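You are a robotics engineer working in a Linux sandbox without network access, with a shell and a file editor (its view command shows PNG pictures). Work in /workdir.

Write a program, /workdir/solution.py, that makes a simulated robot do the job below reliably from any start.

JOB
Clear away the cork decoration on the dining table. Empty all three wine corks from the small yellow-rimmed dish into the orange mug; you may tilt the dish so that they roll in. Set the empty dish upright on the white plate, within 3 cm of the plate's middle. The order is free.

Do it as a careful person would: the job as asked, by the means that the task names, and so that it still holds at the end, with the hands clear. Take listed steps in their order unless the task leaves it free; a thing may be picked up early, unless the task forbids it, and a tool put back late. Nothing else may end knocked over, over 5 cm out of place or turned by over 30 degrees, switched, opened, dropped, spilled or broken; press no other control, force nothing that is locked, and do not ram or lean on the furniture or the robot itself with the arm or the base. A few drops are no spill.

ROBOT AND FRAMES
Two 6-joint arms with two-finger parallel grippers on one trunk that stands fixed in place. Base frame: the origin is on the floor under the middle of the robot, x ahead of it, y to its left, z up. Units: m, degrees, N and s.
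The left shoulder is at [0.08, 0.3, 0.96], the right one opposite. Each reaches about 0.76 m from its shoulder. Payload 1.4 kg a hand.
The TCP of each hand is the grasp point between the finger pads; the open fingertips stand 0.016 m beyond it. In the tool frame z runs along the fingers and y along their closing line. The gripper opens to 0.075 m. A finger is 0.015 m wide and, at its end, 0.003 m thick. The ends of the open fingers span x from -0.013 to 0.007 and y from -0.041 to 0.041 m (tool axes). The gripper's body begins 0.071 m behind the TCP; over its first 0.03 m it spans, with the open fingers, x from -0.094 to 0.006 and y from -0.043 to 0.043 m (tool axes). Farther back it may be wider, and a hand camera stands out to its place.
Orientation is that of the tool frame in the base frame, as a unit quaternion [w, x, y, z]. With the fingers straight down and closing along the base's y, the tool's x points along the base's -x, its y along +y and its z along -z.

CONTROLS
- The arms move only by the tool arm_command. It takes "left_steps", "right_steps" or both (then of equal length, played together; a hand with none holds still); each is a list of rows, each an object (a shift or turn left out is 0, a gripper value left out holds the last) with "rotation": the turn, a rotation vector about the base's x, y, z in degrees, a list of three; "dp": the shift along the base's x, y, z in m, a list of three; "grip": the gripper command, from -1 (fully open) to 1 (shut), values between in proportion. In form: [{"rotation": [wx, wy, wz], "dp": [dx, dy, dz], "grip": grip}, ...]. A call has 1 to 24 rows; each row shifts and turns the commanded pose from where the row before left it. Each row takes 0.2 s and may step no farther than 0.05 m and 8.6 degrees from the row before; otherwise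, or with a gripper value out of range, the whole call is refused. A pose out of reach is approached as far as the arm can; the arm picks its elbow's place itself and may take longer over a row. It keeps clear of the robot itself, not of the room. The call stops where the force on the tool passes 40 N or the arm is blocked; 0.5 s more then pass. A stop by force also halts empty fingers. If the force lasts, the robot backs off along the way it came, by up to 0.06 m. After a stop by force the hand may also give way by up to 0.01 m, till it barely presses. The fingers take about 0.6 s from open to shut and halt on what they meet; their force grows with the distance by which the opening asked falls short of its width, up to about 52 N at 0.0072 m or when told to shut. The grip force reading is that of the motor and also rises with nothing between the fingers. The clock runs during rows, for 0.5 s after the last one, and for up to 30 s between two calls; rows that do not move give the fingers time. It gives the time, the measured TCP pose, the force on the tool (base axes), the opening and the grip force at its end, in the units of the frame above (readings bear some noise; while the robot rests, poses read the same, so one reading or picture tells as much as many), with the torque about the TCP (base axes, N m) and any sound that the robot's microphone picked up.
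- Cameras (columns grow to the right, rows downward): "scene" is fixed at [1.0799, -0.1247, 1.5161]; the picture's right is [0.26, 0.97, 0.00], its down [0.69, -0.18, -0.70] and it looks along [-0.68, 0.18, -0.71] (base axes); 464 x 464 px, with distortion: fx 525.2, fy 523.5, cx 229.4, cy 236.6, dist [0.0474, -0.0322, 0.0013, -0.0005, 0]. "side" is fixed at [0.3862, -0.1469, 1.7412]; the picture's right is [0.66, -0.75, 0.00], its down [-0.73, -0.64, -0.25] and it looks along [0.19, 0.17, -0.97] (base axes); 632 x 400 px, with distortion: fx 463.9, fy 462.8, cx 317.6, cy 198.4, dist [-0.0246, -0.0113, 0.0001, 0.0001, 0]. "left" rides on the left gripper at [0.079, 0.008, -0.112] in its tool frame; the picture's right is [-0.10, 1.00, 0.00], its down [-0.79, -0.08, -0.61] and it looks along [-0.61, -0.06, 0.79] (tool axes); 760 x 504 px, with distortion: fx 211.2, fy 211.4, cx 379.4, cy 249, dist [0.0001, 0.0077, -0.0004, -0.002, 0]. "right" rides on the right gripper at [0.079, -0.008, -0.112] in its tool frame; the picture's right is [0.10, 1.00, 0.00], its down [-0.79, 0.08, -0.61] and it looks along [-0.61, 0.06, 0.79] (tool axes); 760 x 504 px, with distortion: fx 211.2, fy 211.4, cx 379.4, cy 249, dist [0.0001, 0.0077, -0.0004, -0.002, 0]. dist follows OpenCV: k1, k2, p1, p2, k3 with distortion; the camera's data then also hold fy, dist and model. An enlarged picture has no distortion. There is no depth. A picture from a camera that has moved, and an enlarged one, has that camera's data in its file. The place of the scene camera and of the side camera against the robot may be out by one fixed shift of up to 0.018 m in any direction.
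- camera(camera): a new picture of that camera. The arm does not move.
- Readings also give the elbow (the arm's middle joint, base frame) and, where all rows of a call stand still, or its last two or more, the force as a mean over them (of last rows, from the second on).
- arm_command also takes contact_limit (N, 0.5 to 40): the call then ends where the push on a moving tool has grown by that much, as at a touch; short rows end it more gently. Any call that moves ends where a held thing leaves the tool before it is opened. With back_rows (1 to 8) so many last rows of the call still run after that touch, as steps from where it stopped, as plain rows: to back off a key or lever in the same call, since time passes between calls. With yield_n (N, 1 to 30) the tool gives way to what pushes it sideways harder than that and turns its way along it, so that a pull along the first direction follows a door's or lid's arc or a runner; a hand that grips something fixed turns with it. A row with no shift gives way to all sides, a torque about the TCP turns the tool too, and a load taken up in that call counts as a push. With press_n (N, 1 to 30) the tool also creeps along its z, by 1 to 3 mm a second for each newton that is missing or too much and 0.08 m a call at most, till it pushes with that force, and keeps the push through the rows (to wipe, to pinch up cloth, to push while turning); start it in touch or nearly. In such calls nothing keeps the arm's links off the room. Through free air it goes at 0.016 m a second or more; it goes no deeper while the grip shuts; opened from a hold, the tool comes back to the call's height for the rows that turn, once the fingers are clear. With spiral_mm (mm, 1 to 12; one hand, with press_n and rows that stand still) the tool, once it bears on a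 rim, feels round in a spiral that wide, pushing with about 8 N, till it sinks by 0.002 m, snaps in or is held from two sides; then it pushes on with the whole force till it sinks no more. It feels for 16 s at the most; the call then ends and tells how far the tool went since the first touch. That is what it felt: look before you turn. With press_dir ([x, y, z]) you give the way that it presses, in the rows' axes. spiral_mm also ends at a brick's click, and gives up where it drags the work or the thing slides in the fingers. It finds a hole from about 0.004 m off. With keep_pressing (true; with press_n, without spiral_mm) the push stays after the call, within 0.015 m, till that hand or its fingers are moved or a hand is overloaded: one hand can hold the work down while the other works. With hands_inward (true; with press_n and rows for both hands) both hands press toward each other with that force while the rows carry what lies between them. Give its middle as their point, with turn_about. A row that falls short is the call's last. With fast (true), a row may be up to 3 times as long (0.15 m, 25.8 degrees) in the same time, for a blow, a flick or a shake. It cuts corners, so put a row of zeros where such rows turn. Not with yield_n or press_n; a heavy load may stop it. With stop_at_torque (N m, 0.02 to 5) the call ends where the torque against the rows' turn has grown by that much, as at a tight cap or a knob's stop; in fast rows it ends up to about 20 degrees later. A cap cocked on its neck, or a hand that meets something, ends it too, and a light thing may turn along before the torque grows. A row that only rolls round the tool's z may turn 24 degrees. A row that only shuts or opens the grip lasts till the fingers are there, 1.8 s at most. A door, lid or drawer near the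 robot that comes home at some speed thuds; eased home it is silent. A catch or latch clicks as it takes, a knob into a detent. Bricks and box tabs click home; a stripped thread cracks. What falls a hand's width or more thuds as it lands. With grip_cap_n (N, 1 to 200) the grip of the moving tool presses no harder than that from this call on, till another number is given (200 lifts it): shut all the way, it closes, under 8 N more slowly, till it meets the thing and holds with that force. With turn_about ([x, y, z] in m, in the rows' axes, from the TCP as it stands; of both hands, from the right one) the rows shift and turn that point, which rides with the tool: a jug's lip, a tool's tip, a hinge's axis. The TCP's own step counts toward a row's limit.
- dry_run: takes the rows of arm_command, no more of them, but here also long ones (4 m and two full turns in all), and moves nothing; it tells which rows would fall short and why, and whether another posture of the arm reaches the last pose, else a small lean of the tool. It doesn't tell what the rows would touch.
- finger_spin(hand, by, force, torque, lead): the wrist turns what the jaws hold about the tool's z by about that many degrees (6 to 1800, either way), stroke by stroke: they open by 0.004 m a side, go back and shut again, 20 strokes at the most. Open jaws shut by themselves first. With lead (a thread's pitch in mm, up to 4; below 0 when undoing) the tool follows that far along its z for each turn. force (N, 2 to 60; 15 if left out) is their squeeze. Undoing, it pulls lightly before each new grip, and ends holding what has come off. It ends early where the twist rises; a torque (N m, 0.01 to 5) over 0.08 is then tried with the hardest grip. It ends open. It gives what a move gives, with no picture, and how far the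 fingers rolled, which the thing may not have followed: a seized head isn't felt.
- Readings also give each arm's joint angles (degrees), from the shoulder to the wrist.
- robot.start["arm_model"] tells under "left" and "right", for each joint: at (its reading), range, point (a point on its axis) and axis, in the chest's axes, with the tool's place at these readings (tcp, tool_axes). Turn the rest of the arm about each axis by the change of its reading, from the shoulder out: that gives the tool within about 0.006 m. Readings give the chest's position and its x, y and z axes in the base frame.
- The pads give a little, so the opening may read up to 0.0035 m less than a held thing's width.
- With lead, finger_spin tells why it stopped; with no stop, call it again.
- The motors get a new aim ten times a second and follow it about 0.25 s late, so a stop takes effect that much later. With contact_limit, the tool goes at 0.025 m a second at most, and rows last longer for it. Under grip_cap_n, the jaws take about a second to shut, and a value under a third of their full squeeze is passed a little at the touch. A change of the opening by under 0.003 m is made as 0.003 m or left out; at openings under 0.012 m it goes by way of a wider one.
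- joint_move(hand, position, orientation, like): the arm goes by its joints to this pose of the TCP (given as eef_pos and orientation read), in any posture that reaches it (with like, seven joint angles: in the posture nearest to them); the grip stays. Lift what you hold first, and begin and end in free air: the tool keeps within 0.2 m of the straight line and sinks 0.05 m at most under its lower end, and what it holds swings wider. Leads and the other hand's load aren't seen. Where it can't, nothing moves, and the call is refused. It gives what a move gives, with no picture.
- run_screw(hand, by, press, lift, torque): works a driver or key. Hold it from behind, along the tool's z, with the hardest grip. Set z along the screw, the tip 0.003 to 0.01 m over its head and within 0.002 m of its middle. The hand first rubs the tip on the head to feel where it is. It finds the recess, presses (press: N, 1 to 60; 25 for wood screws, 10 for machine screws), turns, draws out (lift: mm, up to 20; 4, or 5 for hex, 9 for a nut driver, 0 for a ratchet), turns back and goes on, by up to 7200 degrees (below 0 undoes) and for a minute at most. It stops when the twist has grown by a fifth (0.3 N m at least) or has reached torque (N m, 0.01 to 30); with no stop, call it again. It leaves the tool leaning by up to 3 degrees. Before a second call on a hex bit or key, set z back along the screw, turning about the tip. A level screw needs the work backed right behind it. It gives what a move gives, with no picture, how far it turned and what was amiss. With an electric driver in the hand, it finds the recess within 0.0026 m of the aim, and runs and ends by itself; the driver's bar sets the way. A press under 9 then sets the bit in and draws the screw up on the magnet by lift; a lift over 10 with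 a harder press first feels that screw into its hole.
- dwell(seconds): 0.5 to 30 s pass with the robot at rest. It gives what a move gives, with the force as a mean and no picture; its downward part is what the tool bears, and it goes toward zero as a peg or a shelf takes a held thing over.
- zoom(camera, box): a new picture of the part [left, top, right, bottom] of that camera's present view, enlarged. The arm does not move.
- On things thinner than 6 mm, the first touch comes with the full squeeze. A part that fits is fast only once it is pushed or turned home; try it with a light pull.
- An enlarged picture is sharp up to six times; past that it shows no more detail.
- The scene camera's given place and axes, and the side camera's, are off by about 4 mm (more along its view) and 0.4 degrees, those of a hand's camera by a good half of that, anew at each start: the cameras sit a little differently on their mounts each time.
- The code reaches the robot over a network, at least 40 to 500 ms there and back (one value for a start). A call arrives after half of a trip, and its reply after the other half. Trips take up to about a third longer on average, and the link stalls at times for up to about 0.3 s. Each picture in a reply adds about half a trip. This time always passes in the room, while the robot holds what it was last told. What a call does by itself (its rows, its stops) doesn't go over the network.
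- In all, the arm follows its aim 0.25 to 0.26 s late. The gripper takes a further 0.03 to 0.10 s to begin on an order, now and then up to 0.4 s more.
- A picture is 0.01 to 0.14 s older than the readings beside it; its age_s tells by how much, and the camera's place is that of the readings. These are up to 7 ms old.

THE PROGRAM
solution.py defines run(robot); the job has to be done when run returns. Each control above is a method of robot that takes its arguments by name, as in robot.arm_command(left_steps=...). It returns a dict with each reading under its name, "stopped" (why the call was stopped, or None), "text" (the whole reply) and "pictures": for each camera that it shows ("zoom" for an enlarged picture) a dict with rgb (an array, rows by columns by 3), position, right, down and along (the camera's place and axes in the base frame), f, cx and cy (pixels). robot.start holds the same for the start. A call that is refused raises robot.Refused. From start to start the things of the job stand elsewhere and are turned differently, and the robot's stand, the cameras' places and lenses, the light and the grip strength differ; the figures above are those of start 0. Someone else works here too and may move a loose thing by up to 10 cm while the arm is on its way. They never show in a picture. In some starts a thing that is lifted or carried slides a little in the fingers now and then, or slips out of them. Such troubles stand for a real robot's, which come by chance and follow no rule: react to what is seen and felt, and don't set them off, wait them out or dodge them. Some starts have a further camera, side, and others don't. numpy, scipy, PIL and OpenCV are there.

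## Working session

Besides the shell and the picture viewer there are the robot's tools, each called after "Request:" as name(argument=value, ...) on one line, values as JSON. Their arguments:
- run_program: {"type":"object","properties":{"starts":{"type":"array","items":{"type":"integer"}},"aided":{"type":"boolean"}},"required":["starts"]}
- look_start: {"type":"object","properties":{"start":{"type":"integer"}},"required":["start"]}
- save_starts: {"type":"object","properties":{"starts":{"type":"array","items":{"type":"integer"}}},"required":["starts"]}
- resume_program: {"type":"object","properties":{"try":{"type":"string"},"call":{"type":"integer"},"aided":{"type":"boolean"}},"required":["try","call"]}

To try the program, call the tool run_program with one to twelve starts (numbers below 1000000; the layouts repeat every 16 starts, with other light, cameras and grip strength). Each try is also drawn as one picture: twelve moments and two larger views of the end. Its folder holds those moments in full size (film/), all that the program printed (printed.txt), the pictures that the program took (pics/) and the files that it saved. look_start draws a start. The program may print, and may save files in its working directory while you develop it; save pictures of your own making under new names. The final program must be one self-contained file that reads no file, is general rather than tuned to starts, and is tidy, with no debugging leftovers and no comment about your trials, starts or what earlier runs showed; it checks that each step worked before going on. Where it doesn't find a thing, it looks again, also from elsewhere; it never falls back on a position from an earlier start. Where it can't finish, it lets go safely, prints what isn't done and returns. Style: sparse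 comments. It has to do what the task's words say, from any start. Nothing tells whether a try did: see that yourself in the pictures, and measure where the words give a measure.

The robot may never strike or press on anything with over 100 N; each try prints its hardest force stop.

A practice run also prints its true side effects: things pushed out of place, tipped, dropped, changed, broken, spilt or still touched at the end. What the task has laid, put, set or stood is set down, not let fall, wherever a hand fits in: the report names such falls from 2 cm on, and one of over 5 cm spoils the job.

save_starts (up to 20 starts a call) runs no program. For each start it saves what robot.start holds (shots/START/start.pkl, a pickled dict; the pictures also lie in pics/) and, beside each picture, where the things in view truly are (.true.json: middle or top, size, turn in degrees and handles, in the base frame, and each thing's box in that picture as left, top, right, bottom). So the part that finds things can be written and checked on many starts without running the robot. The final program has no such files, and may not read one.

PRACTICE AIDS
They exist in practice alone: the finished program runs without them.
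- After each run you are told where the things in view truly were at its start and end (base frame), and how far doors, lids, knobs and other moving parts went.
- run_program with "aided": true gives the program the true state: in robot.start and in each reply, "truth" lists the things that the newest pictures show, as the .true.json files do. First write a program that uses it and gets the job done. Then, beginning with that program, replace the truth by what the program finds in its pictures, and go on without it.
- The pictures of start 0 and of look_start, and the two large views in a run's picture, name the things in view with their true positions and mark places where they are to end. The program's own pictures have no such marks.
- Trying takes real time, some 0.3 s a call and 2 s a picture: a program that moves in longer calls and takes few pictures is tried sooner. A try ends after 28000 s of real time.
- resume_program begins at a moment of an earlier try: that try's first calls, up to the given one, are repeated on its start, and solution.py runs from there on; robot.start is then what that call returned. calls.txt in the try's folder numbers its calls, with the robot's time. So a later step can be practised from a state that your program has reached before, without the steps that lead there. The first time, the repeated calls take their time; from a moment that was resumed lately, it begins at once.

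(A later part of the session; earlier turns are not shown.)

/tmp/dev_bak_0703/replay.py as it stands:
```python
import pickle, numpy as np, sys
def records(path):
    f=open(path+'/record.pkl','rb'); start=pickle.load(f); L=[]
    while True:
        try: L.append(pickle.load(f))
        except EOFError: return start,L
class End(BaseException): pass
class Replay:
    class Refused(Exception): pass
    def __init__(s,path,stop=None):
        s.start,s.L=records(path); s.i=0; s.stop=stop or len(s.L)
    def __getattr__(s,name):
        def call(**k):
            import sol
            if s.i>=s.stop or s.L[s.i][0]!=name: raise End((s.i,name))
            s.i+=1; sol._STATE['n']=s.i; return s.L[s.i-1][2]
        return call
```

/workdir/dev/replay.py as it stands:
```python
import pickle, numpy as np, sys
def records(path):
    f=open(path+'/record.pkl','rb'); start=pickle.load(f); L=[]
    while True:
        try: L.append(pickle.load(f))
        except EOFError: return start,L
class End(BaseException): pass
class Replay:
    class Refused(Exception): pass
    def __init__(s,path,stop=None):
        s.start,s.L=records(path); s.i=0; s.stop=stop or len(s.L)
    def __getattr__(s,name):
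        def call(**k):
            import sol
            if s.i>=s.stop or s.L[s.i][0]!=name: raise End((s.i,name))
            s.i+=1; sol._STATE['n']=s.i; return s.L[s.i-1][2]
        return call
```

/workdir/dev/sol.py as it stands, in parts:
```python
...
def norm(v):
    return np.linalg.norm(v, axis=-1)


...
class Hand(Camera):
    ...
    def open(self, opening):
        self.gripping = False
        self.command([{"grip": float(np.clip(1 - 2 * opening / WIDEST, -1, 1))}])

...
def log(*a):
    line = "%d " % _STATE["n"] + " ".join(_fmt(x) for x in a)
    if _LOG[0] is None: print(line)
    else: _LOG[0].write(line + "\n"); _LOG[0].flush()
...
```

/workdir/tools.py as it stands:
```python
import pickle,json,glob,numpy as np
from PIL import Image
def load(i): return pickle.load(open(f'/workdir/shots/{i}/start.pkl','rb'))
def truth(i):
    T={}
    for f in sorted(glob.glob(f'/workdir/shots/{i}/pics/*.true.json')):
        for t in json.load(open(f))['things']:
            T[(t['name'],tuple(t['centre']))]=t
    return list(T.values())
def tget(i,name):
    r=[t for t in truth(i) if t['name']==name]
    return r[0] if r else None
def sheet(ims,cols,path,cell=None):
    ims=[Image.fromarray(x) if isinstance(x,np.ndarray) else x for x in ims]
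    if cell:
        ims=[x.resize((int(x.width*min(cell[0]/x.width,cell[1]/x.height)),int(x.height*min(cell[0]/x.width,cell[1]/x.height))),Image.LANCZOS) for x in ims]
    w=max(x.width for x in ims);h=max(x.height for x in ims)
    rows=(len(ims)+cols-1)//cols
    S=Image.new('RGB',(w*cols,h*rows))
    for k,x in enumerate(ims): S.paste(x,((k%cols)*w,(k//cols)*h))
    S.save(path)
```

```bash
cd /workdir/dev && grep -v "^[0-9]*   " ../runs/019_start1506/log.txt | cut -c1-200 | head -120
```

```text
5 height 0.7469 plate 0.7778
6 locate scene dish [0.4829 0.0470 0.7469]
7 locate scene mug [0.5678 -0.0468 0.7469]
8 locate scene plate [0.6586 0.2247 0.7469]
8 locate scene glass [0.4540 0.2480 0.7469]
9 register side [-0.6534 -0.4801 -0.3157] [-15.4 7.5 -0.7407] {dish:0.89 mug:1.00 plate:0.99}
10 register right [-1.15 0.5372 -3.4] [-1.19 -10.3 -2.3] {mug:0.93 plate:0.99}
11 register left [2.0 -2.3 -4.0] [-1.5 -4.8 5.8] {dish:0.64 mug:0.94 plate:1.00}
11 observe (dish mug plate glass) 1
15 corks 4 0.0046 (([0.4983 0.0611 0.7672] [-0.6798 0.7321 0.0436]) ([0.4771 0.0511 0.7639] [-0.6831 0.7282 0.0565]) ([0.5001 0.0296 0.7819] [-0.5775 0.5848 0.5696]))
15 plan right -1.24 [0.4981 0.0282 0.7885] 0.0390 [41.9 55.5 56.4 48.2 1.7 -78.9]
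20 register right [-2.3 -1.6 -2.5] [-0.1164 -11.9 -6.0] {dish:0.53 mug:0.44 plate:0.74}
29 register right [-2.8 -1.01 -2.7] [1.35 -10.9 -2.8] {plate:0.99}
29 SETBACK the dish is not where it was
35 register right [-1.10 0.3244 -2.9] [0.1513 -7.4 -4.1] {mug:0.93 plate:1.00}
36 register left [1.8 -2.5 -4.0] [-2.7 -3.7 4.9] {dish:0.75 mug:0.94 plate:1.00}
36 observe (dish mug plate glass) 1
40 corks 4 0.0050 (([0.4771 0.0511 0.7638] [-0.6834 0.7275 0.0609]) ([0.5000 0.0296 0.7820] [-0.5761 0.5858 0.5700]) ([0.4982 0.0610 0.7673] [-0.6782 0.7338 0.0399]))
40 plan right -1.22 [0.4975 0.0300 0.7885] 0.0390 [37.1 57.1 50.9 57.1 15.1 94.0]
45 register right [-1.8 -0.7899 -2.4] [7.1 -11.0 -4.0] {dish:0.42 mug:0.78 plate:0.60}
53 register right [-2.2 -1.13 -1.9] [7.1 -9.2 -5.2] {plate:0.58}
53 SETBACK the dish is not where it was
59 register right [-1.06 0.3081 -2.8] [2.6 -7.6 -6.4] {mug:1.00 plate:1.00}
60 register left [1.8 -2.5 -3.8] [-3.2 -3.7 4.3] {dish:0.74 mug:0.99 plate:0.96}
60 observe (dish mug plate glass) 1
64 corks 4 0.0049 (([0.4982 0.0610 0.7675] [-0.6812 0.7308 0.0436]) ([0.4998 0.0298 0.7821] [-0.5775 0.5868 0.5676]) ([0.4770 0.0509 0.7642] [-0.6812 0.7302 0.0533]))
64 plan right -4.3 [0.4973 0.0302 0.7886] 0.0390 [37.1 57.1 50.9 57.1 15.1 93.9]
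69 register right [-1.8 -0.8677 -2.5] [7.0 -11.1 -3.8] {dish:0.44 mug:0.72 plate:0.62}
77 register right [-2.0 -1.14 -2.3] [7.3 -10.2 -6.0] {plate:0.56}
77 SETBACK the dish is not where it was
89 register right [-1.12 0.5498 -3.0] [0.4211 -8.8 -3.8] {mug:0.97 plate:1.00}
90 register left [1.9 -2.5 -3.9] [-2.8 -3.4 4.8] {dish:0.72 mug:0.96 plate:1.00}
90 observe (dish mug plate glass) 1
94 corks 4 0.0050 (([0.5000 0.0297 0.7818] [-0.5785 0.5835 0.5700]) ([0.4771 0.0511 0.7639] [-0.6819 0.7292 0.0563]) ([0.4983 0.0611 0.7673] [-0.6817 0.7303 0.0438]))
94 plan right -4.3 [0.4981 0.0283 0.7884] 0.0390 [41.9 55.4 56.4 48.2 1.7 -79.0]
99 register right [-2.1 -0.8078 -2.8] [1.41 -11.5 -4.6] {mug:0.42 plate:0.86}
107 register right [-2.3 -1.34 -2.5] [0.9800 -11.5 -5.6] {mug:0.33 plate:0.69}
107 SETBACK the dish is not where it was
113 register right [-1.05 0.3496 -2.9] [-0.0656 -8.1 -4.2] {plate:1.00 mug:0.96}
114 register left [1.8 -2.5 -4.0] [-2.4 -3.2 4.8] {dish:0.76 mug:0.85 plate:1.00}
114 observe (dish mug plate glass) 1
118 corks 4 0.0046 (([0.4983 0.0610 0.7673] [-0.6787 0.7332 0.0416]) ([0.4771 0.0511 0.7639] [-0.6824 0.7287 0.0582]) ([0.5000 0.0297 0.7819] [-0.5816 0.5808 0.5695]))
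118 plan right -4.5 [0.4962 0.0312 0.7876] 0.0390 [50.4 71.3 34.0 62.9 33.7 -63.1]
123 register right [-1.8 -3.4 -1.6] [-0.5991 -9.8 -5.0] {mug:0.82 plate:0.50}
136 register right [-1.8 -3.4 -1.6] [-0.5079 -10.0 -4.6] {plate:0.51 mug:0.82}
136 SETBACK the dish is not where it was
140 register right [-1.15 0.3487 -2.9] [2.2 -7.6 -5.2] {mug:1.00 plate:1.00}
141 register left [1.9 -2.5 -3.9] [-2.4 -4.1 5.0] {dish:0.68 mug:0.94 plate:0.97}
141 observe (dish mug plate glass) 1
145 corks 4 0.0047 (([0.4983 0.0610 0.7673] [-0.6780 0.7337 0.0444]) ([0.5000 0.0296 0.7820] [-0.5787 0.5875 0.5657]) ([0.4772 0.0511 0.7639] [-0.6833 0.7278 0.0576]))
145 plan right -7.2 [0.4975 0.0300 0.7885] 0.0390 [37.1 57.2 50.8 57.1 15.1 93.8]
150 register right [-1.9 -0.9423 -2.4] [7.0 -11.3 -4.0] {dish:0.53 mug:0.75 plate:0.61}
158 register right [-2.2 -1.24 -2.1] [7.9 -9.0 -5.3] {plate:0.58}
158 SETBACK the dish is not where it was
164 register right [-1.21 0.3349 -3.0] [-0.0186 -8.2 -4.2] {mug:0.96 plate:1.00}
165 register left [2.0 -2.4 -3.9] [-2.1 -4.3 5.4] {dish:0.64 mug:0.94 plate:1.00}
165 observe (dish mug plate glass) 1
169 corks 4 0.0043 (([0.4770 0.0510 0.7640] [-0.6826 0.7294 0.0454]) ([0.4999 0.0296 0.7820] [-0.5791 0.5844 0.5685]) ([0.4983 0.0609 0.7673] [-0.6759 0.7363 0.0322]))
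169 plan right -7.3 [0.4980 0.0282 0.7886] 0.0390 [41.9 55.4 56.5 48.2 1.7 -79.1]
174 register right [-2.1 -0.7938 -2.8] [1.6 -11.9 -3.9] {mug:0.42 plate:0.79}
182 register right [-2.8 -1.05 -2.2] [1.6 -9.4 -3.2] {plate:1.00}
182 SETBACK the dish is not where it was
188 register right [-1.04 0.2565 -2.9] [0.5311 -7.7 -5.1] {plate:1.00 mug:0.92}
189 register left [2.0 -2.3 -3.8] [-1.9 -4.4 5.7] {dish:0.67 mug:0.96 plate:1.00}
189 observe (dish mug plate glass) 1
193 corks 4 0.0045 (([0.4983 0.0611 0.7673] [-0.6811 0.7309 0.0428]) ([0.4999 0.0298 0.7820] [-0.5772 0.5848 0.5699]) ([0.4771 0.0510 0.7640] [-0.6868 0.7241 0.0629]))
193 plan right -7.6 [0.4961 0.0314 0.7877] 0.0390 [50.4 71.5 33.6 63.1 33.7 -62.4]
198 register right [-1.8 -3.4 -1.47] [-0.5695 -10.1 -5.4] {mug:0.85 plate:0.50}
211 register right [-1.8 -3.3 -1.49] [-0.3625 -9.8 -4.6] {mug:0.86 plate:0.51}
211 SETBACK the dish is not where it was
215 register right [-1.29 0.2424 -2.9] [-0.1490 -8.0 -4.2] {mug:1.00 plate:1.00}
216 register left [2.0 -2.3 -3.9] [-1.9 -4.0 6.0] {dish:0.67 mug:0.99 plate:1.00}
216 observe (dish mug plate glass) 1
220 corks 4 0.0043 (([0.4982 0.0610 0.7674] [-0.6805 0.7312 0.0481]) ([0.4999 0.0297 0.7821] [-0.5796 0.5839 0.5685]) ([0.4770 0.0509 0.7642] [-0.6803 0.7307 0.0575]))
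220 plan left -6.1 [0.4962 0.0330 0.7870] 0.0390 [-30.7 39.9 94.4 0.7814 8.1 22.6]
225 register left [1.24 -4.0 -2.2] [0.0695 -6.4 1.5] {dish:0.51 mug:1.00}
233 register left [0.8830 -2.6 -2.2] [0.4625 -4.6 2.8] {dish:0.43}
240 shut 0.0217
241 drop -2.9 [0.5656 -0.0431 0.8505] [-33.9 54.1 48.9 42.1 15.2 75.4] 0.0217
244 moved scene mug [0.5678 -0.0468 0.8369] [0.5350 -0.0853 0.8421]
244 SETBACK the mug has moved
247 locate scene dish [0.4819 0.0455 0.7469]
248 locate scene mug [0.5322 -0.0865 0.7469]
250 register right [-1.34 0.5578 -3.2] [-4.3 -11.2 0.6692] {mug:0.99 plate:0.99}
251 register left [1.32 -4.3 -3.0] [3.5 -12.2 5.5] {dish:0.54 mug:1.00}
251 observe (dish mug plate glass) 1
251 drop -2.0 [0.5307 -0.0830 0.8468] [-39.1 55.2 46.4 48.4 15.1 90.2] 0.0217
255 register left [1.07 -4.1 -3.0] [4.0 -15.0 4.1] {mug:0.99}
261 register left [-0.2509 -3.3 -3.0] [4.3 -14.7 3.2] {mug:0.75}
268 register left [-0.3056 -3.0 -3.0] [4.8 -14.5 3.5] {mug:0.64}
268 release [-0.3151 -0.0976 3.4] 0.0217
275 locate scene dish [0.4819 0.0455 0.7469]
277 register right [-1.27 0.5417 -3.3] [-3.8 -10.5 -0.6352] {mug:0.93 plate:0.94}
278 register left [1.7 -2.7 -4.0] [-3.5 -4.4 3.6] {dish:0.89 mug:0.94 plate:0.99}
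278 observe (dish mug plate glass) 2
282 corks 4 0.0049 (([0.4945 0.0585 0.7659] [-0.7062 0.7059 0.0558]) ([0.4730 0.0479 0.7641] [-0.7005 0.7123 0.0438]))
282 plan right -5.5 [0.4710 0.0456 0.7704] 0.0560 [38.9 56.1 57.9 39.7 -4.7 -3.9]
287 register right [-2.5 -0.7456 -2.6] [2.5 -9.7 -6.6] {dish:0.93 mug:0.83 plate:0.50}
296 register right [-2.3 -0.9839 -2.6] [2.1 -7.2 -8.4] {dish:0.65 plate:0.57}
306 shut 0.0418
307 drop -2.9 [0.5195 -0.0945 0.8581] [20.2 42.8 61.4 51.9 -16.7 -18.9] 0.0418
313 register right [-2.5 0.7646 -2.5] [1.20 -7.0 -7.4] {mug:0.76 plate:0.67}
321 register right [-2.3 0.7925 -2.7] [1.14 -7.6 -6.0] {mug:0.75 plate:0.65}
329 register right [-2.3 0.7925 -2.7] [1.37 -7.4 -6.3] {}
329 release [0.1698 0.0051 -0.5838] 0.0418
336 locate scene dish [0.4759 0.0453 0.7469]
338 register right [-1.27 -0.2526 -2.7] [-2.3 -7.7 -5.0] {dish:0.96 mug:0.71 plate:0.86}
339 register left [1.8 -2.6 -3.9] [-3.0 -4.5 4.1] {dish:0.94 mug:0.96 plate:1.00}
339 observe (dish mug plate glass) 2
343 corks 4 0.0100 (([0.4822 0.0568 0.7645] [-0.7832 0.6215 0.0174]))
343 plan left -4.4 [0.4806 0.0577 0.7713] 0.0390 [-30.7 54.1 59.4 51.6 -0.2038 8.1]
348 register left [0.4187 -2.4 -4.2] [1.23 -7.8 0.0985] {plate:0.96 dish:1.00}
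357 register left [0.6525 -2.0 -4.3] [1.07 -7.8 0.4360] {dish:0.78 plate:0.60}
366 shut 0.0220
367 drop -2.4 [0.5307 -0.0830 0.8468] [-39.1 55.2 46.4 48.4 15.1 90.2] 0.0220
373 register left [1.7 -3.9 -4.3] [3.8 -15.7 4.7] {mug:0.97}
379 register left [0.0470 -3.4 -4.2] [3.4 -15.9 3.7] {mug:0.72}
386 register left [-0.3432 -3.3 -4.2] [5.3 -13.9 3.2] {mug:0.68}
386 release [1.40 1.8 -0.3375] 0.0220
394 register right [-1.7 -1.24 -2.3] [-4.2 -7.0 -7.3] {dish:0.85 mug:0.69 plate:0.75}
```

```bash
cd /workdir && sed -n 125,175p runs/018_start1506/calls.txt | tr '\n' ';'; ls runs/018_start1506/pics | grep png | awk -F_ '$1>=125 && $1<=178' | tr '\n' ' '; python3 - <<'E'
import sys; sys.path.insert(0,'/workdir')
from tools import *
import glob
fs=[f for f in sorted(glob.glob('runs/018_start1506/pics/*.png')) if 130<=int(f.split('/')[-1][:3])<=175 and 'zoom' not in f and ('right' in f or 'scene' in f)]
print([f[-14:] for f in fs])
sheet([Image.open(f).convert('RGB') for f in fs[:12]],4,'pics/a.png',(480,330))
E
```

```text
125 134.3 s arm_command;126 135.1 s arm_command;127 136.7 s arm_command;128 138.4 s arm_command;129 139.6 s arm_command;130 139.7 s camera;131 140.0 s camera;132 140.2 s camera;133 141.3 s arm_command;134 142.1 s arm_command;135 143.1 s arm_command;136 145.0 s arm_command;137 146.0 s arm_command;138 147.0 s arm_command;139 147.9 s arm_command;140 149.3 s arm_command;141 150.5 s arm_command;142 151.4 s arm_command;143 154.4 s arm_command;144 155.2 s arm_command;145 156.2 s arm_command;146 157.1 s arm_command;147 157.9 s arm_command;148 158.8 s arm_command;149 159.6 s arm_command;150 160.4 s arm_command;151 164.2 s arm_command;152 164.3 s camera;153 164.6 s camera;154 164.8 s camera;155 165.2 s camera;156 165.4 s zoom;157 165.6 s zoom;158 165.8 s zoom;159 166.0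 s zoom;160 170.7 s arm_command;161 175.1 s arm_command;162 175.2 s camera;163 175.5 s camera;164 175.7 s camera;165 177.7 s arm_command;166 179.1 s arm_command;167 180.3 s arm_command;168 181.4 s arm_command;169 182.4 s arm_command;170 182.6 s camera;171 182.8 s camera;172 183.0 s camera;173 185.1 s arm_command;174 186.1 s arm_command;175 190.5 s arm_command;125_zoom.png 126_zoom.png 127_zoom.png 131_scene.png 132_side.png 133_right.png 146_scene.png 147_side.png 148_right.png 170_scene.png 171_side.png 172_right.png 173_left.png 174_zoom.png 175_zoom.png 176_zoom.png 177_zoom.png ['/131_scene.png', '/133_right.png', '/146_scene.png', '/148_right.png', '/170_scene.png', '/172_right.png']
```

View /workdir/pics/a.png

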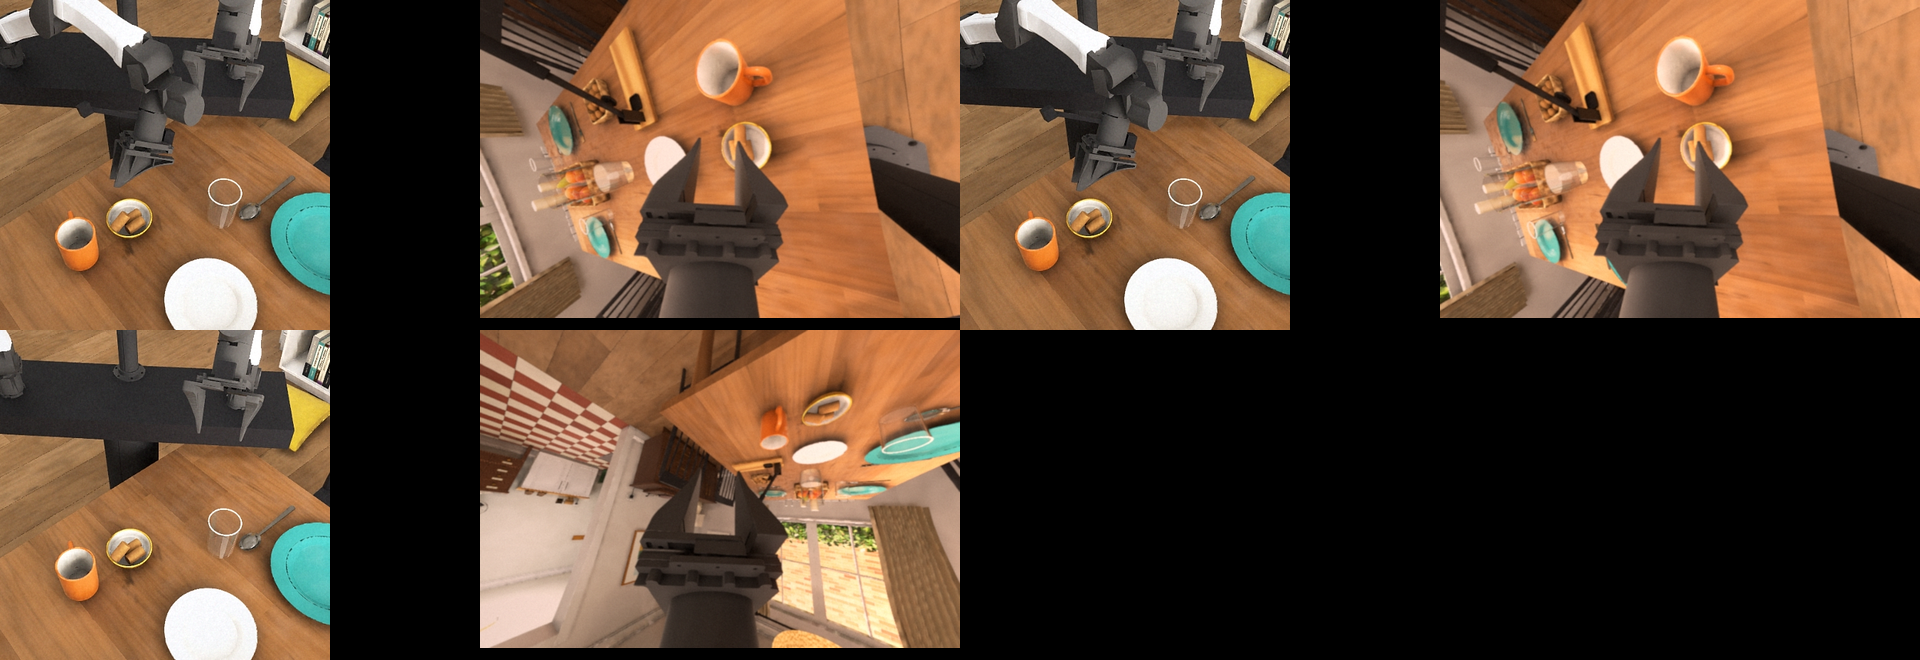

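```bash
cd /workdir/dev && awk '$1>=118 && $1<=138' ../runs/019_start1506/log.txt | cut -c1-170; python3 - <<'E'
from replay import records
st,L=records('../runs/019_start1506')
for i in (119,123,124,125,126,131):
    n,k,r=L[i]
    if n=='arm_command':
        print(i+1,len(k['right_steps']),k['right_steps'][-1]); print(r['text'][:900]); print()
E
```

```text
118   dish view left [0.6861 -2.6 -3.1] [-0.0000 0.0000 1.0000] 0.8611
118 corks 4 0.0046 (([0.4983 0.0610 0.7673] [-0.6787 0.7332 0.0416]) ([0.4771 0.0511 0.7639] [-0.6824 0.7287 0.0582]) ([0.5000 0.0297 0.7819] [-0.5816 0.5808 0.5695]))
118 plan right -4.5 [0.4962 0.0312 0.7876] 0.0390 [50.4 71.3 34.0 62.9 33.7 -63.1]
120   go right [0.4810 0.0298 0.9069] off [3.6 -9.2 9.9] [3.3 -0.7242 -2.3]
123 register right [-1.8 -3.4 -1.6] [-0.5991 -9.8 -5.0] {mug:0.82 plate:0.50}
124   go right [0.4800 0.0288 0.9052] off [2.6 -10.3 67.1] [1.6 -3.6 -0.7263]
125   go right [0.4800 0.0289 0.9053] off [2.6 -10.2 12.1] [1.6 -3.7 -0.6969]
126   go right [0.4799 0.0290 0.9054] off [2.5 -10.1 12.1] [1.6 -3.7 -0.6969]
127   go right [0.4799 0.0291 0.9053] off [2.5 -10.0 11.9] [1.6 -3.7 -0.6969]
128   go right [0.4798 0.0292 0.9053] off [2.4 -9.9 12.0] [1.6 -3.7 -0.6969]
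129   go right [0.4798 0.0293 0.9052] off [2.4 -9.8 11.9] [1.6 -3.7 -0.6969]
130   go right [0.4796 0.0295 0.9054] off [2.2 -9.6 12.2] [1.6 -3.6 -0.5996]
131   go right [0.4796 0.0295 0.9054] off [2.2 -9.6 12.0] [1.6 -3.6 -0.5996]
132   go right [0.4796 0.0296 0.9053] off [2.2 -9.5 11.9] [1.6 -3.6 -0.5996]
133   go right [0.4795 0.0297 0.9053] off [2.1 -9.4 12.0] [1.6 -3.6 -0.5996]
136 register right [-1.8 -3.4 -1.6] [-0.5079 -10.0 -4.6] {plate:0.51 mug:0.82}
136 SETBACK the dish is not where it was
137   go right [0.3920 -0.2370 1.03] off [-0.1702 2.2 -7.9] [-0.3709 0.6763 1.36]
120 17 {'dp': [-0.0059815968107269635, 0.018804110107583042, -0.014599612174457155], 'rotation': [-4.34460306389229, 0.1330926706688834, 4.967382153015571]}
clock: 130.8
left_eef_pos: [0.3933, 0.2293, 1.0484]
left_orientation: [0.321, 0.098, 0.942, -0.034]
left_ft_force: [1.1, -1.0, 1.7]
left_moment: [-0.01, 0.01, 0.01]
left_grip_width: 0.075
left_grasp_force: 0.0
left_joint angles: [12.0, -8.6, 0.0, 102.1, 48.8, 90.1, 0.1]
left_elbow: [0.0409, 0.3041, 1.221]
right_eef_pos: [0.4811, 0.0379, 0.9111]
right_orientation: [-0.102, 0.777, -0.553, 0.283]
right_ft_force: [4.1, 5.0, 1.1]
right_moment: [0.02, 0.13, -0.04]
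right_grip_width: 0.0391
right_grasp_force: 0.1
right_joint angles: [51.7, 57.9, 0.0, 45.0, 62.1, 122.0, -61.8]
right_elbow: [0.211, -0.109, 1.0999]
right hand out of reach, approached as far as the arm can: row 17 (row 17: the arm would meet the other arm; short by 0.01 m and 2.0 degrees)
right joints allow a turn about the tool's z of: [40.0, 0.0]
chest position: [0.0001, 0.0001, 0.9601]
chest axes: [[1.0, 0.0, 0.0], [0.0, 1.0, 0.0

124 8 {'dp': [0.0, 0.0, -0.011341028162141165], 'rotation': [0.0, 0.0, 0.0]}
clock: 132.4
left_eef_pos: [0.3933, 0.2292, 1.0484]
left_orientation: [0.321, 0.098, 0.942, -0.034]
left_ft_force: [1.0, -0.1, 0.0]
left_moment: [0.0, 0.01, 0.0]
left_grip_width: 0.075
left_grasp_force: 0.0
left_joint angles: [12.0, -8.6, 0.0, 102.1, 48.8, 90.1, 0.1]
left_elbow: [0.0409, 0.3041, 1.221]
right_eef_pos: [0.4806, 0.0386, 0.9102]
right_orientation: [-0.092, 0.781, -0.55, 0.282]
right_ft_force: [-5.0, -7.3, -1.7]
right_moment: [0.05, 0.01, 0.0]
right_grip_width: 0.0391
right_grasp_force: 0.0
right_joint angles: [51.8, 59.4, 0.0, 42.2, 64.4, 121.9, -61.9]
right_elbow: [0.2129, -0.1061, 1.0938]
right hand out of reach, approached as far as the arm can: row 1 (row 1: the arm would meet the other arm; short by 0.004 m and 2.0 degrees)
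right joints allow a turn about the tool's z of: [30.0, 0.0]
chest position: [0.0001, 0.0001, 0.9601]
chest axes: [[1.0, 0.0, 0.0], [0.0, 1.0, 0.0],

125 6 {'dp': [-0.00043110360059296177, 0.0017101578922050376, -0.0020000000000000018], 'rotation': [-0.2723631195190957, 0.581384366774772, 0.15546454748209523]}
clock: 134.3
left_eef_pos: [0.3933, 0.2292, 1.0484]
left_orientation: [0.321, 0.098, 0.942, -0.034]
left_ft_force: [1.1, -0.4, -0.1]
left_moment: [0.0, 0.0, 0.02]
left_grip_width: 0.075
left_grasp_force: 0.0
left_joint angles: [12.0, -8.6, 0.0, 102.1, 48.8, 90.1, 0.1]
left_elbow: [0.0409, 0.3041, 1.221]
right_eef_pos: [0.4806, 0.0387, 0.9103]
right_orientation: [-0.093, 0.781, -0.55, 0.283]
right_ft_force: [-3.6, -6.7, -0.9]
right_moment: [0.09, 0.01, -0.01]
right_grip_width: 0.0391
right_grasp_force: 0.1
right_joint angles: [51.8, 59.4, 0.0, 42.2, 64.4, 121.9, -61.9]
right_elbow: [0.2129, -0.1061, 1.0938]
right joints allow a turn about the tool's z of: [20.0, 0.0]
chest position: [0.0001, 0.0001, 0.9601]
chest axes: [[1.0, 0.0, 0.0], [0.0, 1.0, 0.0], [0.0, 0.0, 1.0]]

126 6 {'dp': [-0.00043110360059296177, 0.0016934912255383717, -0.0020000000000000018], 'rotation': [-0.2770903632292082, 0.6066941373647913, 0.15161425735451364]}
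clock: 135.1
left_eef_pos: [0.3933, 0.2292, 1.0484]
left_orientation: [0.321, 0.098, 0.942, -0.034]
left_ft_force: [0.3, -0.3, -0.8]
left_moment: [0.01, 0.0, 0.01]
left_grip_width: 0.075
left_grasp_force: 0.1
left_joint angles: [12.0, -8.6, 0.0, 102.1, 48.8, 90.1, 0.1]
left_elbow: [0.0409, 0.3041, 1.221]
right_eef_pos: [0.4805, 0.0388, 0.9104]
right_orientation: [-0.093, 0.781, -0.55, 0.283]
right_ft_force: [-2.8, -5.0, 0.2]
right_moment: [0.05, 0.0, -0.03]
right_grip_width: 0.0391
right_grasp_force: 0.1
right_joint angles: [51.8, 59.4, 0.0, 42.1, 64.4, 121.9, -61.9]
right_elbow: [0.2129, -0.1061, 1.0938]
right hand out of reach, approached as far as the arm can: row 1 (row 1: the arm would meet the other arm; short by 0.003 m and 1.0 degrees)
right joints allow a turn about the tool's z of: [20.0, 0.0]
chest position: [0.0001, 0.0001, 0.9601]
chest axes: [[1.0, 0.0, 0.0], [0.0, 1.0, 0.0

127 6 {'dp': [-0.00041443693392628767, 0.0016768245588717045, -0.0020000000000000018], 'rotation': [-0.2770903632292082, 0.6066941373647913, 0.15161425735451364]}
clock: 136.9
left_eef_pos: [0.3933, 0.2292, 1.0484]
left_orientation: [0.321, 0.098, 0.942, -0.034]
left_ft_force: [0.9, -0.6, 0.6]
left_moment: [-0.01, 0.01, 0.04]
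left_grip_width: 0.075
left_grasp_force: 0.0
left_joint angles: [12.0, -8.6, 0.0, 102.1, 48.8, 90.1, 0.1]
left_elbow: [0.0409, 0.3041, 1.221]
right_eef_pos: [0.4805, 0.0389, 0.9103]
right_orientation: [-0.093, 0.781, -0.55, 0.283]
right_ft_force: [-4.2, -5.2, -0.3]
right_moment: [0.06, 0.0, 0.02]
right_grip_width: 0.0391
right_grasp_force: 0.2
right_joint angles: [51.8, 59.4, 0.0, 42.1, 64.4, 121.9, -61.9]
right_elbow: [0.2129, -0.1061, 1.0938]
right joints allow a turn about the tool's z of: [20.0, 0.0]
chest position: [0.0001, 0.0001, 0.9601]
chest axes: [[1.0, 0.0, 0.0], [0.0, 1.0, 0.0], [0.0, 0.0, 1.0]]

132 6 {'dp': [-0.00036443693392629317, 0.001593491225538371, -0.0020000000000000018], 'rotation': [-0.282608956556987, 0.593276988991055, 0.1352866426530686]}
clock: 144.9
left_eef_pos: [0.3933, 0.2292, 1.0485]
left_orientation: [0.321, 0.098, 0.942, -0.034]
left_ft_force: [0.4, -0.5, 0.3]
left_moment: [0.04, 0.06, -0.02]
left_grip_width: 0.075
left_grasp_force: 0.1
left_joint angles: [12.0, -8.6, 0.0, 102.1, 48.8, 90.1, 0.1]
left_elbow: [0.0409, 0.3041, 1.221]
right_eef_pos: [0.4802, 0.0394, 0.9103]
right_orientation: [-0.093, 0.781, -0.549, 0.282]
right_ft_force: [-2.8, -4.1, -0.7]
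right_moment: [0.04, 0.05, 0.02]
right_grip_width: 0.0391
right_grasp_force: 0.1
right_joint angles: [51.9, 59.4, 0.0, 42.1, 64.4, 121.9, -61.9]
right_elbow: [0.213, -0.1049, 1.094]
right joints allow a turn about the tool's z of: [20.0, 0.0]
chest position: [0.0001, 0.0001, 0.9601]
chest axes: [[1.0, 0.0, 0.0], [0.0, 1.0, 0.0], [0.0, 0.0, 1.0]]
```

```bash
cd /workdir/dev && cat > t_short.py <<'E'
import glob,re,collections,numpy as np
from replay import records
for d in sorted(glob.glob('../runs/009_*')+glob.glob('../runs/01[0-9]_*')+glob.glob('../runs/02[0-9]_*')):
    try: st,L=records(d)
    except Exception: continue
    C=collections.defaultdict(list)
    for i,(n,k,r) in enumerate(L):
        if n!='arm_command': continue
        for l in r['text'].split('\n'):
            if 'out of reach' in l:
                for m in re.finditer(r'row \d+: ([^;]*); short by ([\d.]+) m and ([\d.]+)',l):
                    C[l[:5]+m[1]].append((i+1,float(m[2]),float(m[3])))
                if 'short by' not in l: C[l[:150]].append((i+1,0,0))
    for key,v in C.items(): print(d[8:],key,len(v),[x[0] for x in v][:6],max(x[1] for x in v),max(x[2] for x in v))
E
python3 t_short.py; python3 - <<'E'
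import sys; sys.path.insert(0,'/workdir/dev')
from replay import records
st,L=records('/workdir/runs/019_start1506')
print([k for k in L[119][2]]); print(L[119][2]['stopped']); print(L[119][2]['text'][850:])
E
```

```text
011_start47 rightthe arm can't take that pose from this posture 1 [38] 0.023 0.0
012_start47 rightjoint 4 at its end (1 is at the shoulder) 1 [40] 0.006 0.0
012_start49 rightthe arm would meet the other arm 14 [206, 210, 211, 212, 213, 214] 0.016 5.0
014_start55 left the arm would meet the robot's body 1 [321] 0.019 0.0
014_start58 rightthe arm can't take that pose from this posture 1 [102] 0.0 4.0
016_start73 left the arm can't take that pose from this posture 1 [218] 0.0 3.0
019_start1506 rightthe arm would meet the other arm 11 [120, 124, 126, 128, 131, 195] 0.01 2.0
['stopped', 'text', 'clock', 'left_eef_pos', 'left_orientation', 'left_ft_force', 'left_moment', 'left_grip_width', 'left_grasp_force', 'left_joint angles', 'left_elbow', 'right_eef_pos', 'right_orientation', 'right_ft_force', 'right_moment', 'right_grip_width', 'right_grasp_force', 'right_joint angles', 'right_elbow', 'right hand out of reach, approached as far as the arm can', "right joints allow a turn about the tool's z of", 'chest position', 'chest axes', 'pictures']
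None
9601]
chest axes: [[1.0, 0.0, 0.0], [0.0, 1.0, 0.0], [0.0, 0.0, 1.0]]
```

```bash
cd /workdir/dev && awk '$1>=196 && $1<=250' ../runs/012_start49/log.txt | cut -c1-170; awk '$1>=316 && $1<=326' ../runs/014_start55/log.txt | cut -c1-170; python3 - <<'E'
import glob,re,numpy as np
# distribution of plan headings / distance to the other parked hand
rows=[]
for d in sorted(glob.glob('../runs/01[0-9]_*/log.txt')):
    for l in open(d):
        m=re.match(r'(\d+) plan (dish )?(left|right) \S+ \[(.*?)\].*\[(.*?)\]',l)
        if m:
            p=np.array(m[4].split(),float); j=np.array(m[5].split(),float); s=1 if m[3]=='right' else -1
            rows.append((s*j[0],s*p[1],p[0],d[8:-8],m[1],m[3],m[2],j))
rows.sort(key=lambda r:-r[0])
for r in rows[:16]: print(r)
print(len(rows))
E
```

```text
197 locate scene mug [0.5082 -0.1179 0.7576]
199 register right [-2.3 0.4128 2.3] [-10.6 2.4 8.1] {mug:1.00 plate:1.00}
200 register left [-0.3361 -0.6081 3.5] [-20.5 -1.9 0.4605] {dish:1.00 mug:0.88 plate:0.58}
200 observe (dish mug plate glass) 1
201   dish view scene [-0.7939 -2.4 1.11] [0.0000 -0.0000 1.0000] 0.9861
202   dish view side [-3.7 -2.4 -0.1183] [0.0000 0.0000 1.0000] 1.00
203   dish view right [-4.4 -4.6 -0.6039] [0.0000 -0.0000 1.0000] 0.9583
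204   dish view left [0.2936 -2.3 -2.1] [-0.0000 0.0000 1.0000] 0.6250
204 corks 4 0.0098 (([0.4673 0.0579 0.7753] [-0.8878 0.4602 0.0017]))
204 plan right -5.0 [0.4638 0.0594 0.7811] 0.0390 [55.2 66.9 45.0 61.5 32.6 -98.8]
206   go right [0.4581 0.0335 0.9342] off [11.7 -33.9 26.6] [8.9 -0.8431 -10.7]
209 register right [-2.5 0.2819 2.5] [-3.9 1.6 9.8] {plate:1.00 mug:0.71}
210   go right [0.4647 0.0326 0.9354] off [18.3 -34.8 103.0] [8.5 -0.7903 -10.6]
211   go right [0.4645 0.0329 0.9355] off [18.1 -34.5 12.1] [8.5 -0.7829 -10.5]
212   go right [0.4645 0.0329 0.9354] off [18.1 -34.5 11.9] [8.5 -0.7829 -10.5]
213   go right [0.4642 0.0335 0.9361] off [17.8 -33.9 12.7] [8.3 -1.07 -10.4]
214   go right [0.4642 0.0335 0.9360] off [17.8 -33.9 11.9] [8.3 -1.07 -10.4]
215   go right [0.4642 0.0335 0.9356] off [17.8 -33.9 11.6] [8.2 -1.05 -10.4]
216   go right [0.4642 0.0336 0.9356] off [17.8 -33.8 12.0] [8.3 -1.07 -10.4]
217   go right [0.4642 0.0337 0.9356] off [17.8 -33.7 12.0] [8.3 -1.07 -10.4]
218   go right [0.4642 0.0338 0.9356] off [17.8 -33.6 12.0] [8.3 -1.07 -10.4]
219   go right [0.4642 0.0339 0.9356] off [17.8 -33.5 12.0] [8.3 -1.07 -10.3]
220   go right [0.4643 0.0339 0.9355] off [17.9 -33.5 11.9] [8.3 -1.07 -10.3]
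221   go right [0.4643 0.0340 0.9355] off [17.9 -33.4 12.0] [8.3 -1.07 -10.3]
222   go right [0.4643 0.0341 0.9355] off [17.9 -33.3 12.0] [8.3 -1.07 -10.3]
225 register right [-2.5 0.2948 2.5] [-3.8 1.7 10.0] {plate:1.00 mug:0.62}
225 SETBACK the dish is not where it was
226   go right [0.3882 -0.2254 1.06] off [-0.6702 2.3 -3.5] [-0.8493 0.7258 1.07]
228 locate scene mug [0.5082 -0.1179 0.7576]
230 register right [-3.1 0.2361 3.2] [-8.9 2.2 8.8] {dish:1.00 mug:1.00}
231 register left [-0.3349 -0.5125 3.4] [-20.1 -1.8 1.01] {dish:1.00 mug:0.90 plate:0.60}
231 observe (dish mug plate glass) 1
232   dish view scene [-0.7830 -2.4 1.12] [0.0000 -0.0000 1.0000] 0.9861
233   dish view side [-3.7 -2.4 -0.1293] [0.0000 0.0000 1.0000] 1.00
234   dish view right [-2.2 -4.3 3.1] [-0.0000 0.0000 1.0000] 0.9722
235   dish view left [0.4703 -2.5 -2.5] [-0.0000 0.0000 1.0000] 0.6944
235 corks 4 0.0077 (([0.4675 0.0580 0.7752] [-0.8890 0.4578 -0.0061]))
235 plan left -3.5 [0.4654 0.0592 0.7817] 0.0390 [-30.3 45.8 72.9 41.2 0.1210 -3.3]
237   go left [0.4547 0.0683 0.9111] off [-0.3700 3.0 3.5] [-0.1685 -0.4756 0.7059]
240 register left [0.7980 0.7464 3.6] [-7.4 3.7 3.7] {dish:1.00 mug:0.94}
241   go left [0.4595 0.0633 0.8401] off [4.3 -2.1 3.5] [0.0553 -0.5199 -0.5241]
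242   go left [0.4541 0.0649 0.8278] off [-1.05 -0.4859 -0.8377] [-0.0958 0.1309 -0.2023]
243   go left [0.4540 0.0646 0.8229] off [-1.15 -0.7859 1.03] [-0.0731 0.2414 -0.2082]
244   go left [0.4544 0.0651 0.8189] off [-0.7549 -0.2859 -0.2777] [-0.1456 0.1636 0.1546]
245   go left [0.4556 0.0651 0.8165] off [0.4451 -0.2859 0.6000] [-0.1973 -0.0769 0.1365]
246   go left [0.4548 0.0649 0.8139] off [-0.3549 -0.4859 -0.7283] [-0.1372 0.0249 -0.0874]
249 register left [1.37 1.22 1.7] [-7.0 3.3 5.1] {dish:0.79 plate:0.53}
250   go left [0.4586 0.0634 0.8032] off [-0.0270 0.1359 -0.1264] [0.1875 0.1867 -0.3067]
316   go left [0.4576 0.1251 0.7997] off [1.00 -0.9000 1.8] [-0.5523 0.7353 -0.3781]
317   go left [0.4556 0.1260 0.8022] off [-1.00 0.0000 -0.8156] [0.1694 -0.2644 0.0381]
318   go left [0.4563 0.1258 0.8041] off [-0.3000 -0.2000 -1.10] [0.1437 -0.4389 -0.0527]
319   go left [0.4557 0.1265 0.8058] off [-0.9000 0.5000 -1.27] [0.2502 0.1225 -0.1483]
320   go left [0.4564 0.1257 0.8072] off [-0.2000 -0.3000 0.1320] [0.1070 0.3688 -0.0042]
321   go left [0.2157 0.0579 0.8148] off [101.6 26.4 7.7] [0.1063 -1.46 -0.6762]
322 HEARD (heard: thud, thud)
323   go left [0.2085 0.0564 0.8389] off [2.0 -4.0 4.0] [-1.11 -0.5457 0.2016]
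324 FAULT 9 [0.2076 0.0585 0.8378]
324 SETBACK injected slip
325 SETBACK the dish has slipped out
326   go left [0.2070 0.0597 0.8985] off [-0.6000 1.20 -3.1] [0.2847 0.2431 -0.1146]
(np.float64(55.2), np.float64(0.0594), np.float64(0.4638), '012_start49', '204', 'right', None, array([ 55.2,  66.9,  45. ,  61.5,  32.6, -98.8]))
(np.float64(52.7), np.float64(0.0507), np.float64(0.4338), '014_start61', '124', 'right', None, array([ 52.7,  45.9, 101.1, -15.7,  15.4, -72.6]))
(np.float64(51.0), np.float64(0.1075), np.float64(0.4521), '013_start56', '109', 'right', None, array([ 51. ,  60.6,  48.7,  50.8,   1.7, -81.2]))
(np.float64(50.4), np.float64(0.0312), np.float64(0.4962), '019_start1506', '118', 'right', None, array([ 50.4,  71.3,  34. ,  62.9,  33.7, -63.1]))
(np.float64(50.4), np.float64(0.0314), np.float64(0.4961), '019_start1506', '193', 'right', None, array([ 50.4,  71.5,  33.6,  63.1,  33.7, -62.4]))
(np.float64(50.0), np.float64(0.1354), np.float64(0.4904), '010_start37', '67', 'right', None, array([ 50. ,  65.2,  45.1,  39.8,   2.4, -82.4]))
(np.float64(49.7), np.float64(0.0887), np.float64(0.4535), '010_start40', '130', 'right', None, array([ 49.7,  57.3,  55.2,  47.5,   1.7, -82.1]))
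(np.float64(48.7), np.float64(-0.0015), np.float64(0.466), '015_start64', '370', 'left', 'dish ', array([-48.7,  59.6,  55.4,  53.2, -27.5,  52.4]))
(np.float64(48.1), np.float64(0.0826), np.float64(0.4677), '014_start56', '15', 'right', None, array([ 48.1,  58.4,  48.4,  53.3,   1.7, -74.7]))
(np.float64(48.0), np.float64(0.0825), np.float64(0.4678), '013_start56', '15', 'right', None, array([ 48. ,  58.4,  48.3,  53.4,   1.7, -74.5]))
(np.float64(48.0), np.float64(-0.0147), np.float64(0.4605), '015_start64', '182', 'left', 'dish ', array([-48. ,  52.8,  69.1,  42.4, -25.6,  61. ]))
(np.float64(47.7), np.float64(0.1041), np.float64(0.4219), '012_start47', '132', 'right', None, array([47.7 , 59.5 , 49.6 , 47.2 ,  1.05,  8.8 ]))
(np.float64(47.6), np.float64(0.0397), np.float64(0.4858), '014_start61', '169', 'right', None, array([ 47.6,  55.3,  61.3,  32.1,  27.8, -11.7]))
(np.float64(47.5), np.float64(0.1141), np.float64(0.4418), '012_start47', '189', 'right', None, array([47.5, 61.8, 46.7, 44.3,  3.6, 10.7]))
(np.float64(47.1), np.float64(-0.0243), np.float64(0.4329), '012_start44', '250', 'left', 'dish ', array([-47.1,  50.1,  70.6,  45.5, -22.2,  33.1]))
(np.float64(46.8), np.float64(0.0114), np.float64(0.4679), '015_start64', '439', 'left', 'dish ', array([-46.8,  56.9,  57.3,  48.4, -19.6,  42.9]))
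244
```

```bash
cd /workdir/dev && python3 - <<'E'
import glob,re,numpy as np
offs=[];pre=[]
for d in sorted(glob.glob('../runs/01[0-9]_*/log.txt')):
    plan=None;last=None
    for l in open(d):
        m=re.match(r'(\d+) plan (dish )?(left|right) \S+ \[(.*?)\]',l)
        if m: plan=np.array(m[4].split(),float)
        m=re.match(r'(\d+)   go (\w+) \[(.*?)\] off \[(.*?)\] \[(.*?)\]',l)
        if m:
            last=np.array(m[3].split(),float); o=np.array(m[4].split(),float); a=np.array(m[5].split(),float)
            offs.append((np.linalg.norm(o).round(1),np.linalg.norm(a).round(1),d[8:-8],m[1],o))
        m=re.match(r'(\d+) shut (\S+)',l)
        if m: pre.append((round(np.linalg.norm(last-plan)*1000,1),d[8:-8],m[1],m[2]))
offs.sort(key=lambda r:-r[0]); print(len(offs),np.percentile([o[0] for o in offs],[50,90,99,99.9]))
for o in [o for o in offs if o[2]!='012_start49'][:16]: print(*o)
pre.sort(reverse=True); print(len(pre),pre[:10])
E
```

```text
7967 [ 2.9     8.1    24.734  42.9612]
105.3 1.6 014_start55 321 [101.6  26.4   7.7]
69.5 4.7 019_start1506 199 [  1.8 -10.4  68.7]
67.9 4.0 019_start1506 124 [  2.6 -10.3  67.1]
64.7 6.8 013_start56 191 [-19.7  12.  -60.5]
47.0 1.4 011_start47 38 [-28.7  35.9   9.9]
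45.5 6.0 015_start66 83 [-19.7 -10.8 -39.6]
42.9 4.9 016_start80 66 [-15.1  -8.5 -39.2]
41.1 5.2 010_start34 97 [-14.  -11.9 -36.8]
40.9 4.6 010_start38 92 [-14.   -7.8 -37.6]
40.1 4.1 010_start35 94 [-11.3 -10.3 -37.1]
40.0 4.3 016_start74 116 [-11.6  -7.3 -37.6]
40.0 4.6 016_start79 67 [-11.8 -13.6 -35.7]
39.8 4.5 012_start44 215 [-11.8 -12.1 -36. ]
39.1 4.0 010_start32 93 [-12.7  -7.4 -36.2]
38.8 4.4 014_start58 284 [-16.5  -3.8 -34.9]
38.6 3.3 015_start65 139 [-10.   -7.3 -36.6]
230 [(np.float64(30.1), '010_start37', '85', '0.0196'), (np.float64(17.7), '013_start56', '189', '0.0220'), (np.float64(17.4), '014_start58', '282', '0.0417'), (np.float64(14.6), '010_start39', '87', '0.0221'), (np.float64(13.3), '016_start70', '61', '0.0220'), (np.float64(10.2), '013_start49', '196', '0.0221'), (np.float64(9.3), '014_start61', '150', '0.0294'), (np.float64(8.9), '014_start55', '193', '0.0417'), (np.float64(8.4), '014_start62', '139', '0.0218'), (np.float64(8.2), '013_start55', '74', '0.0417')]
```

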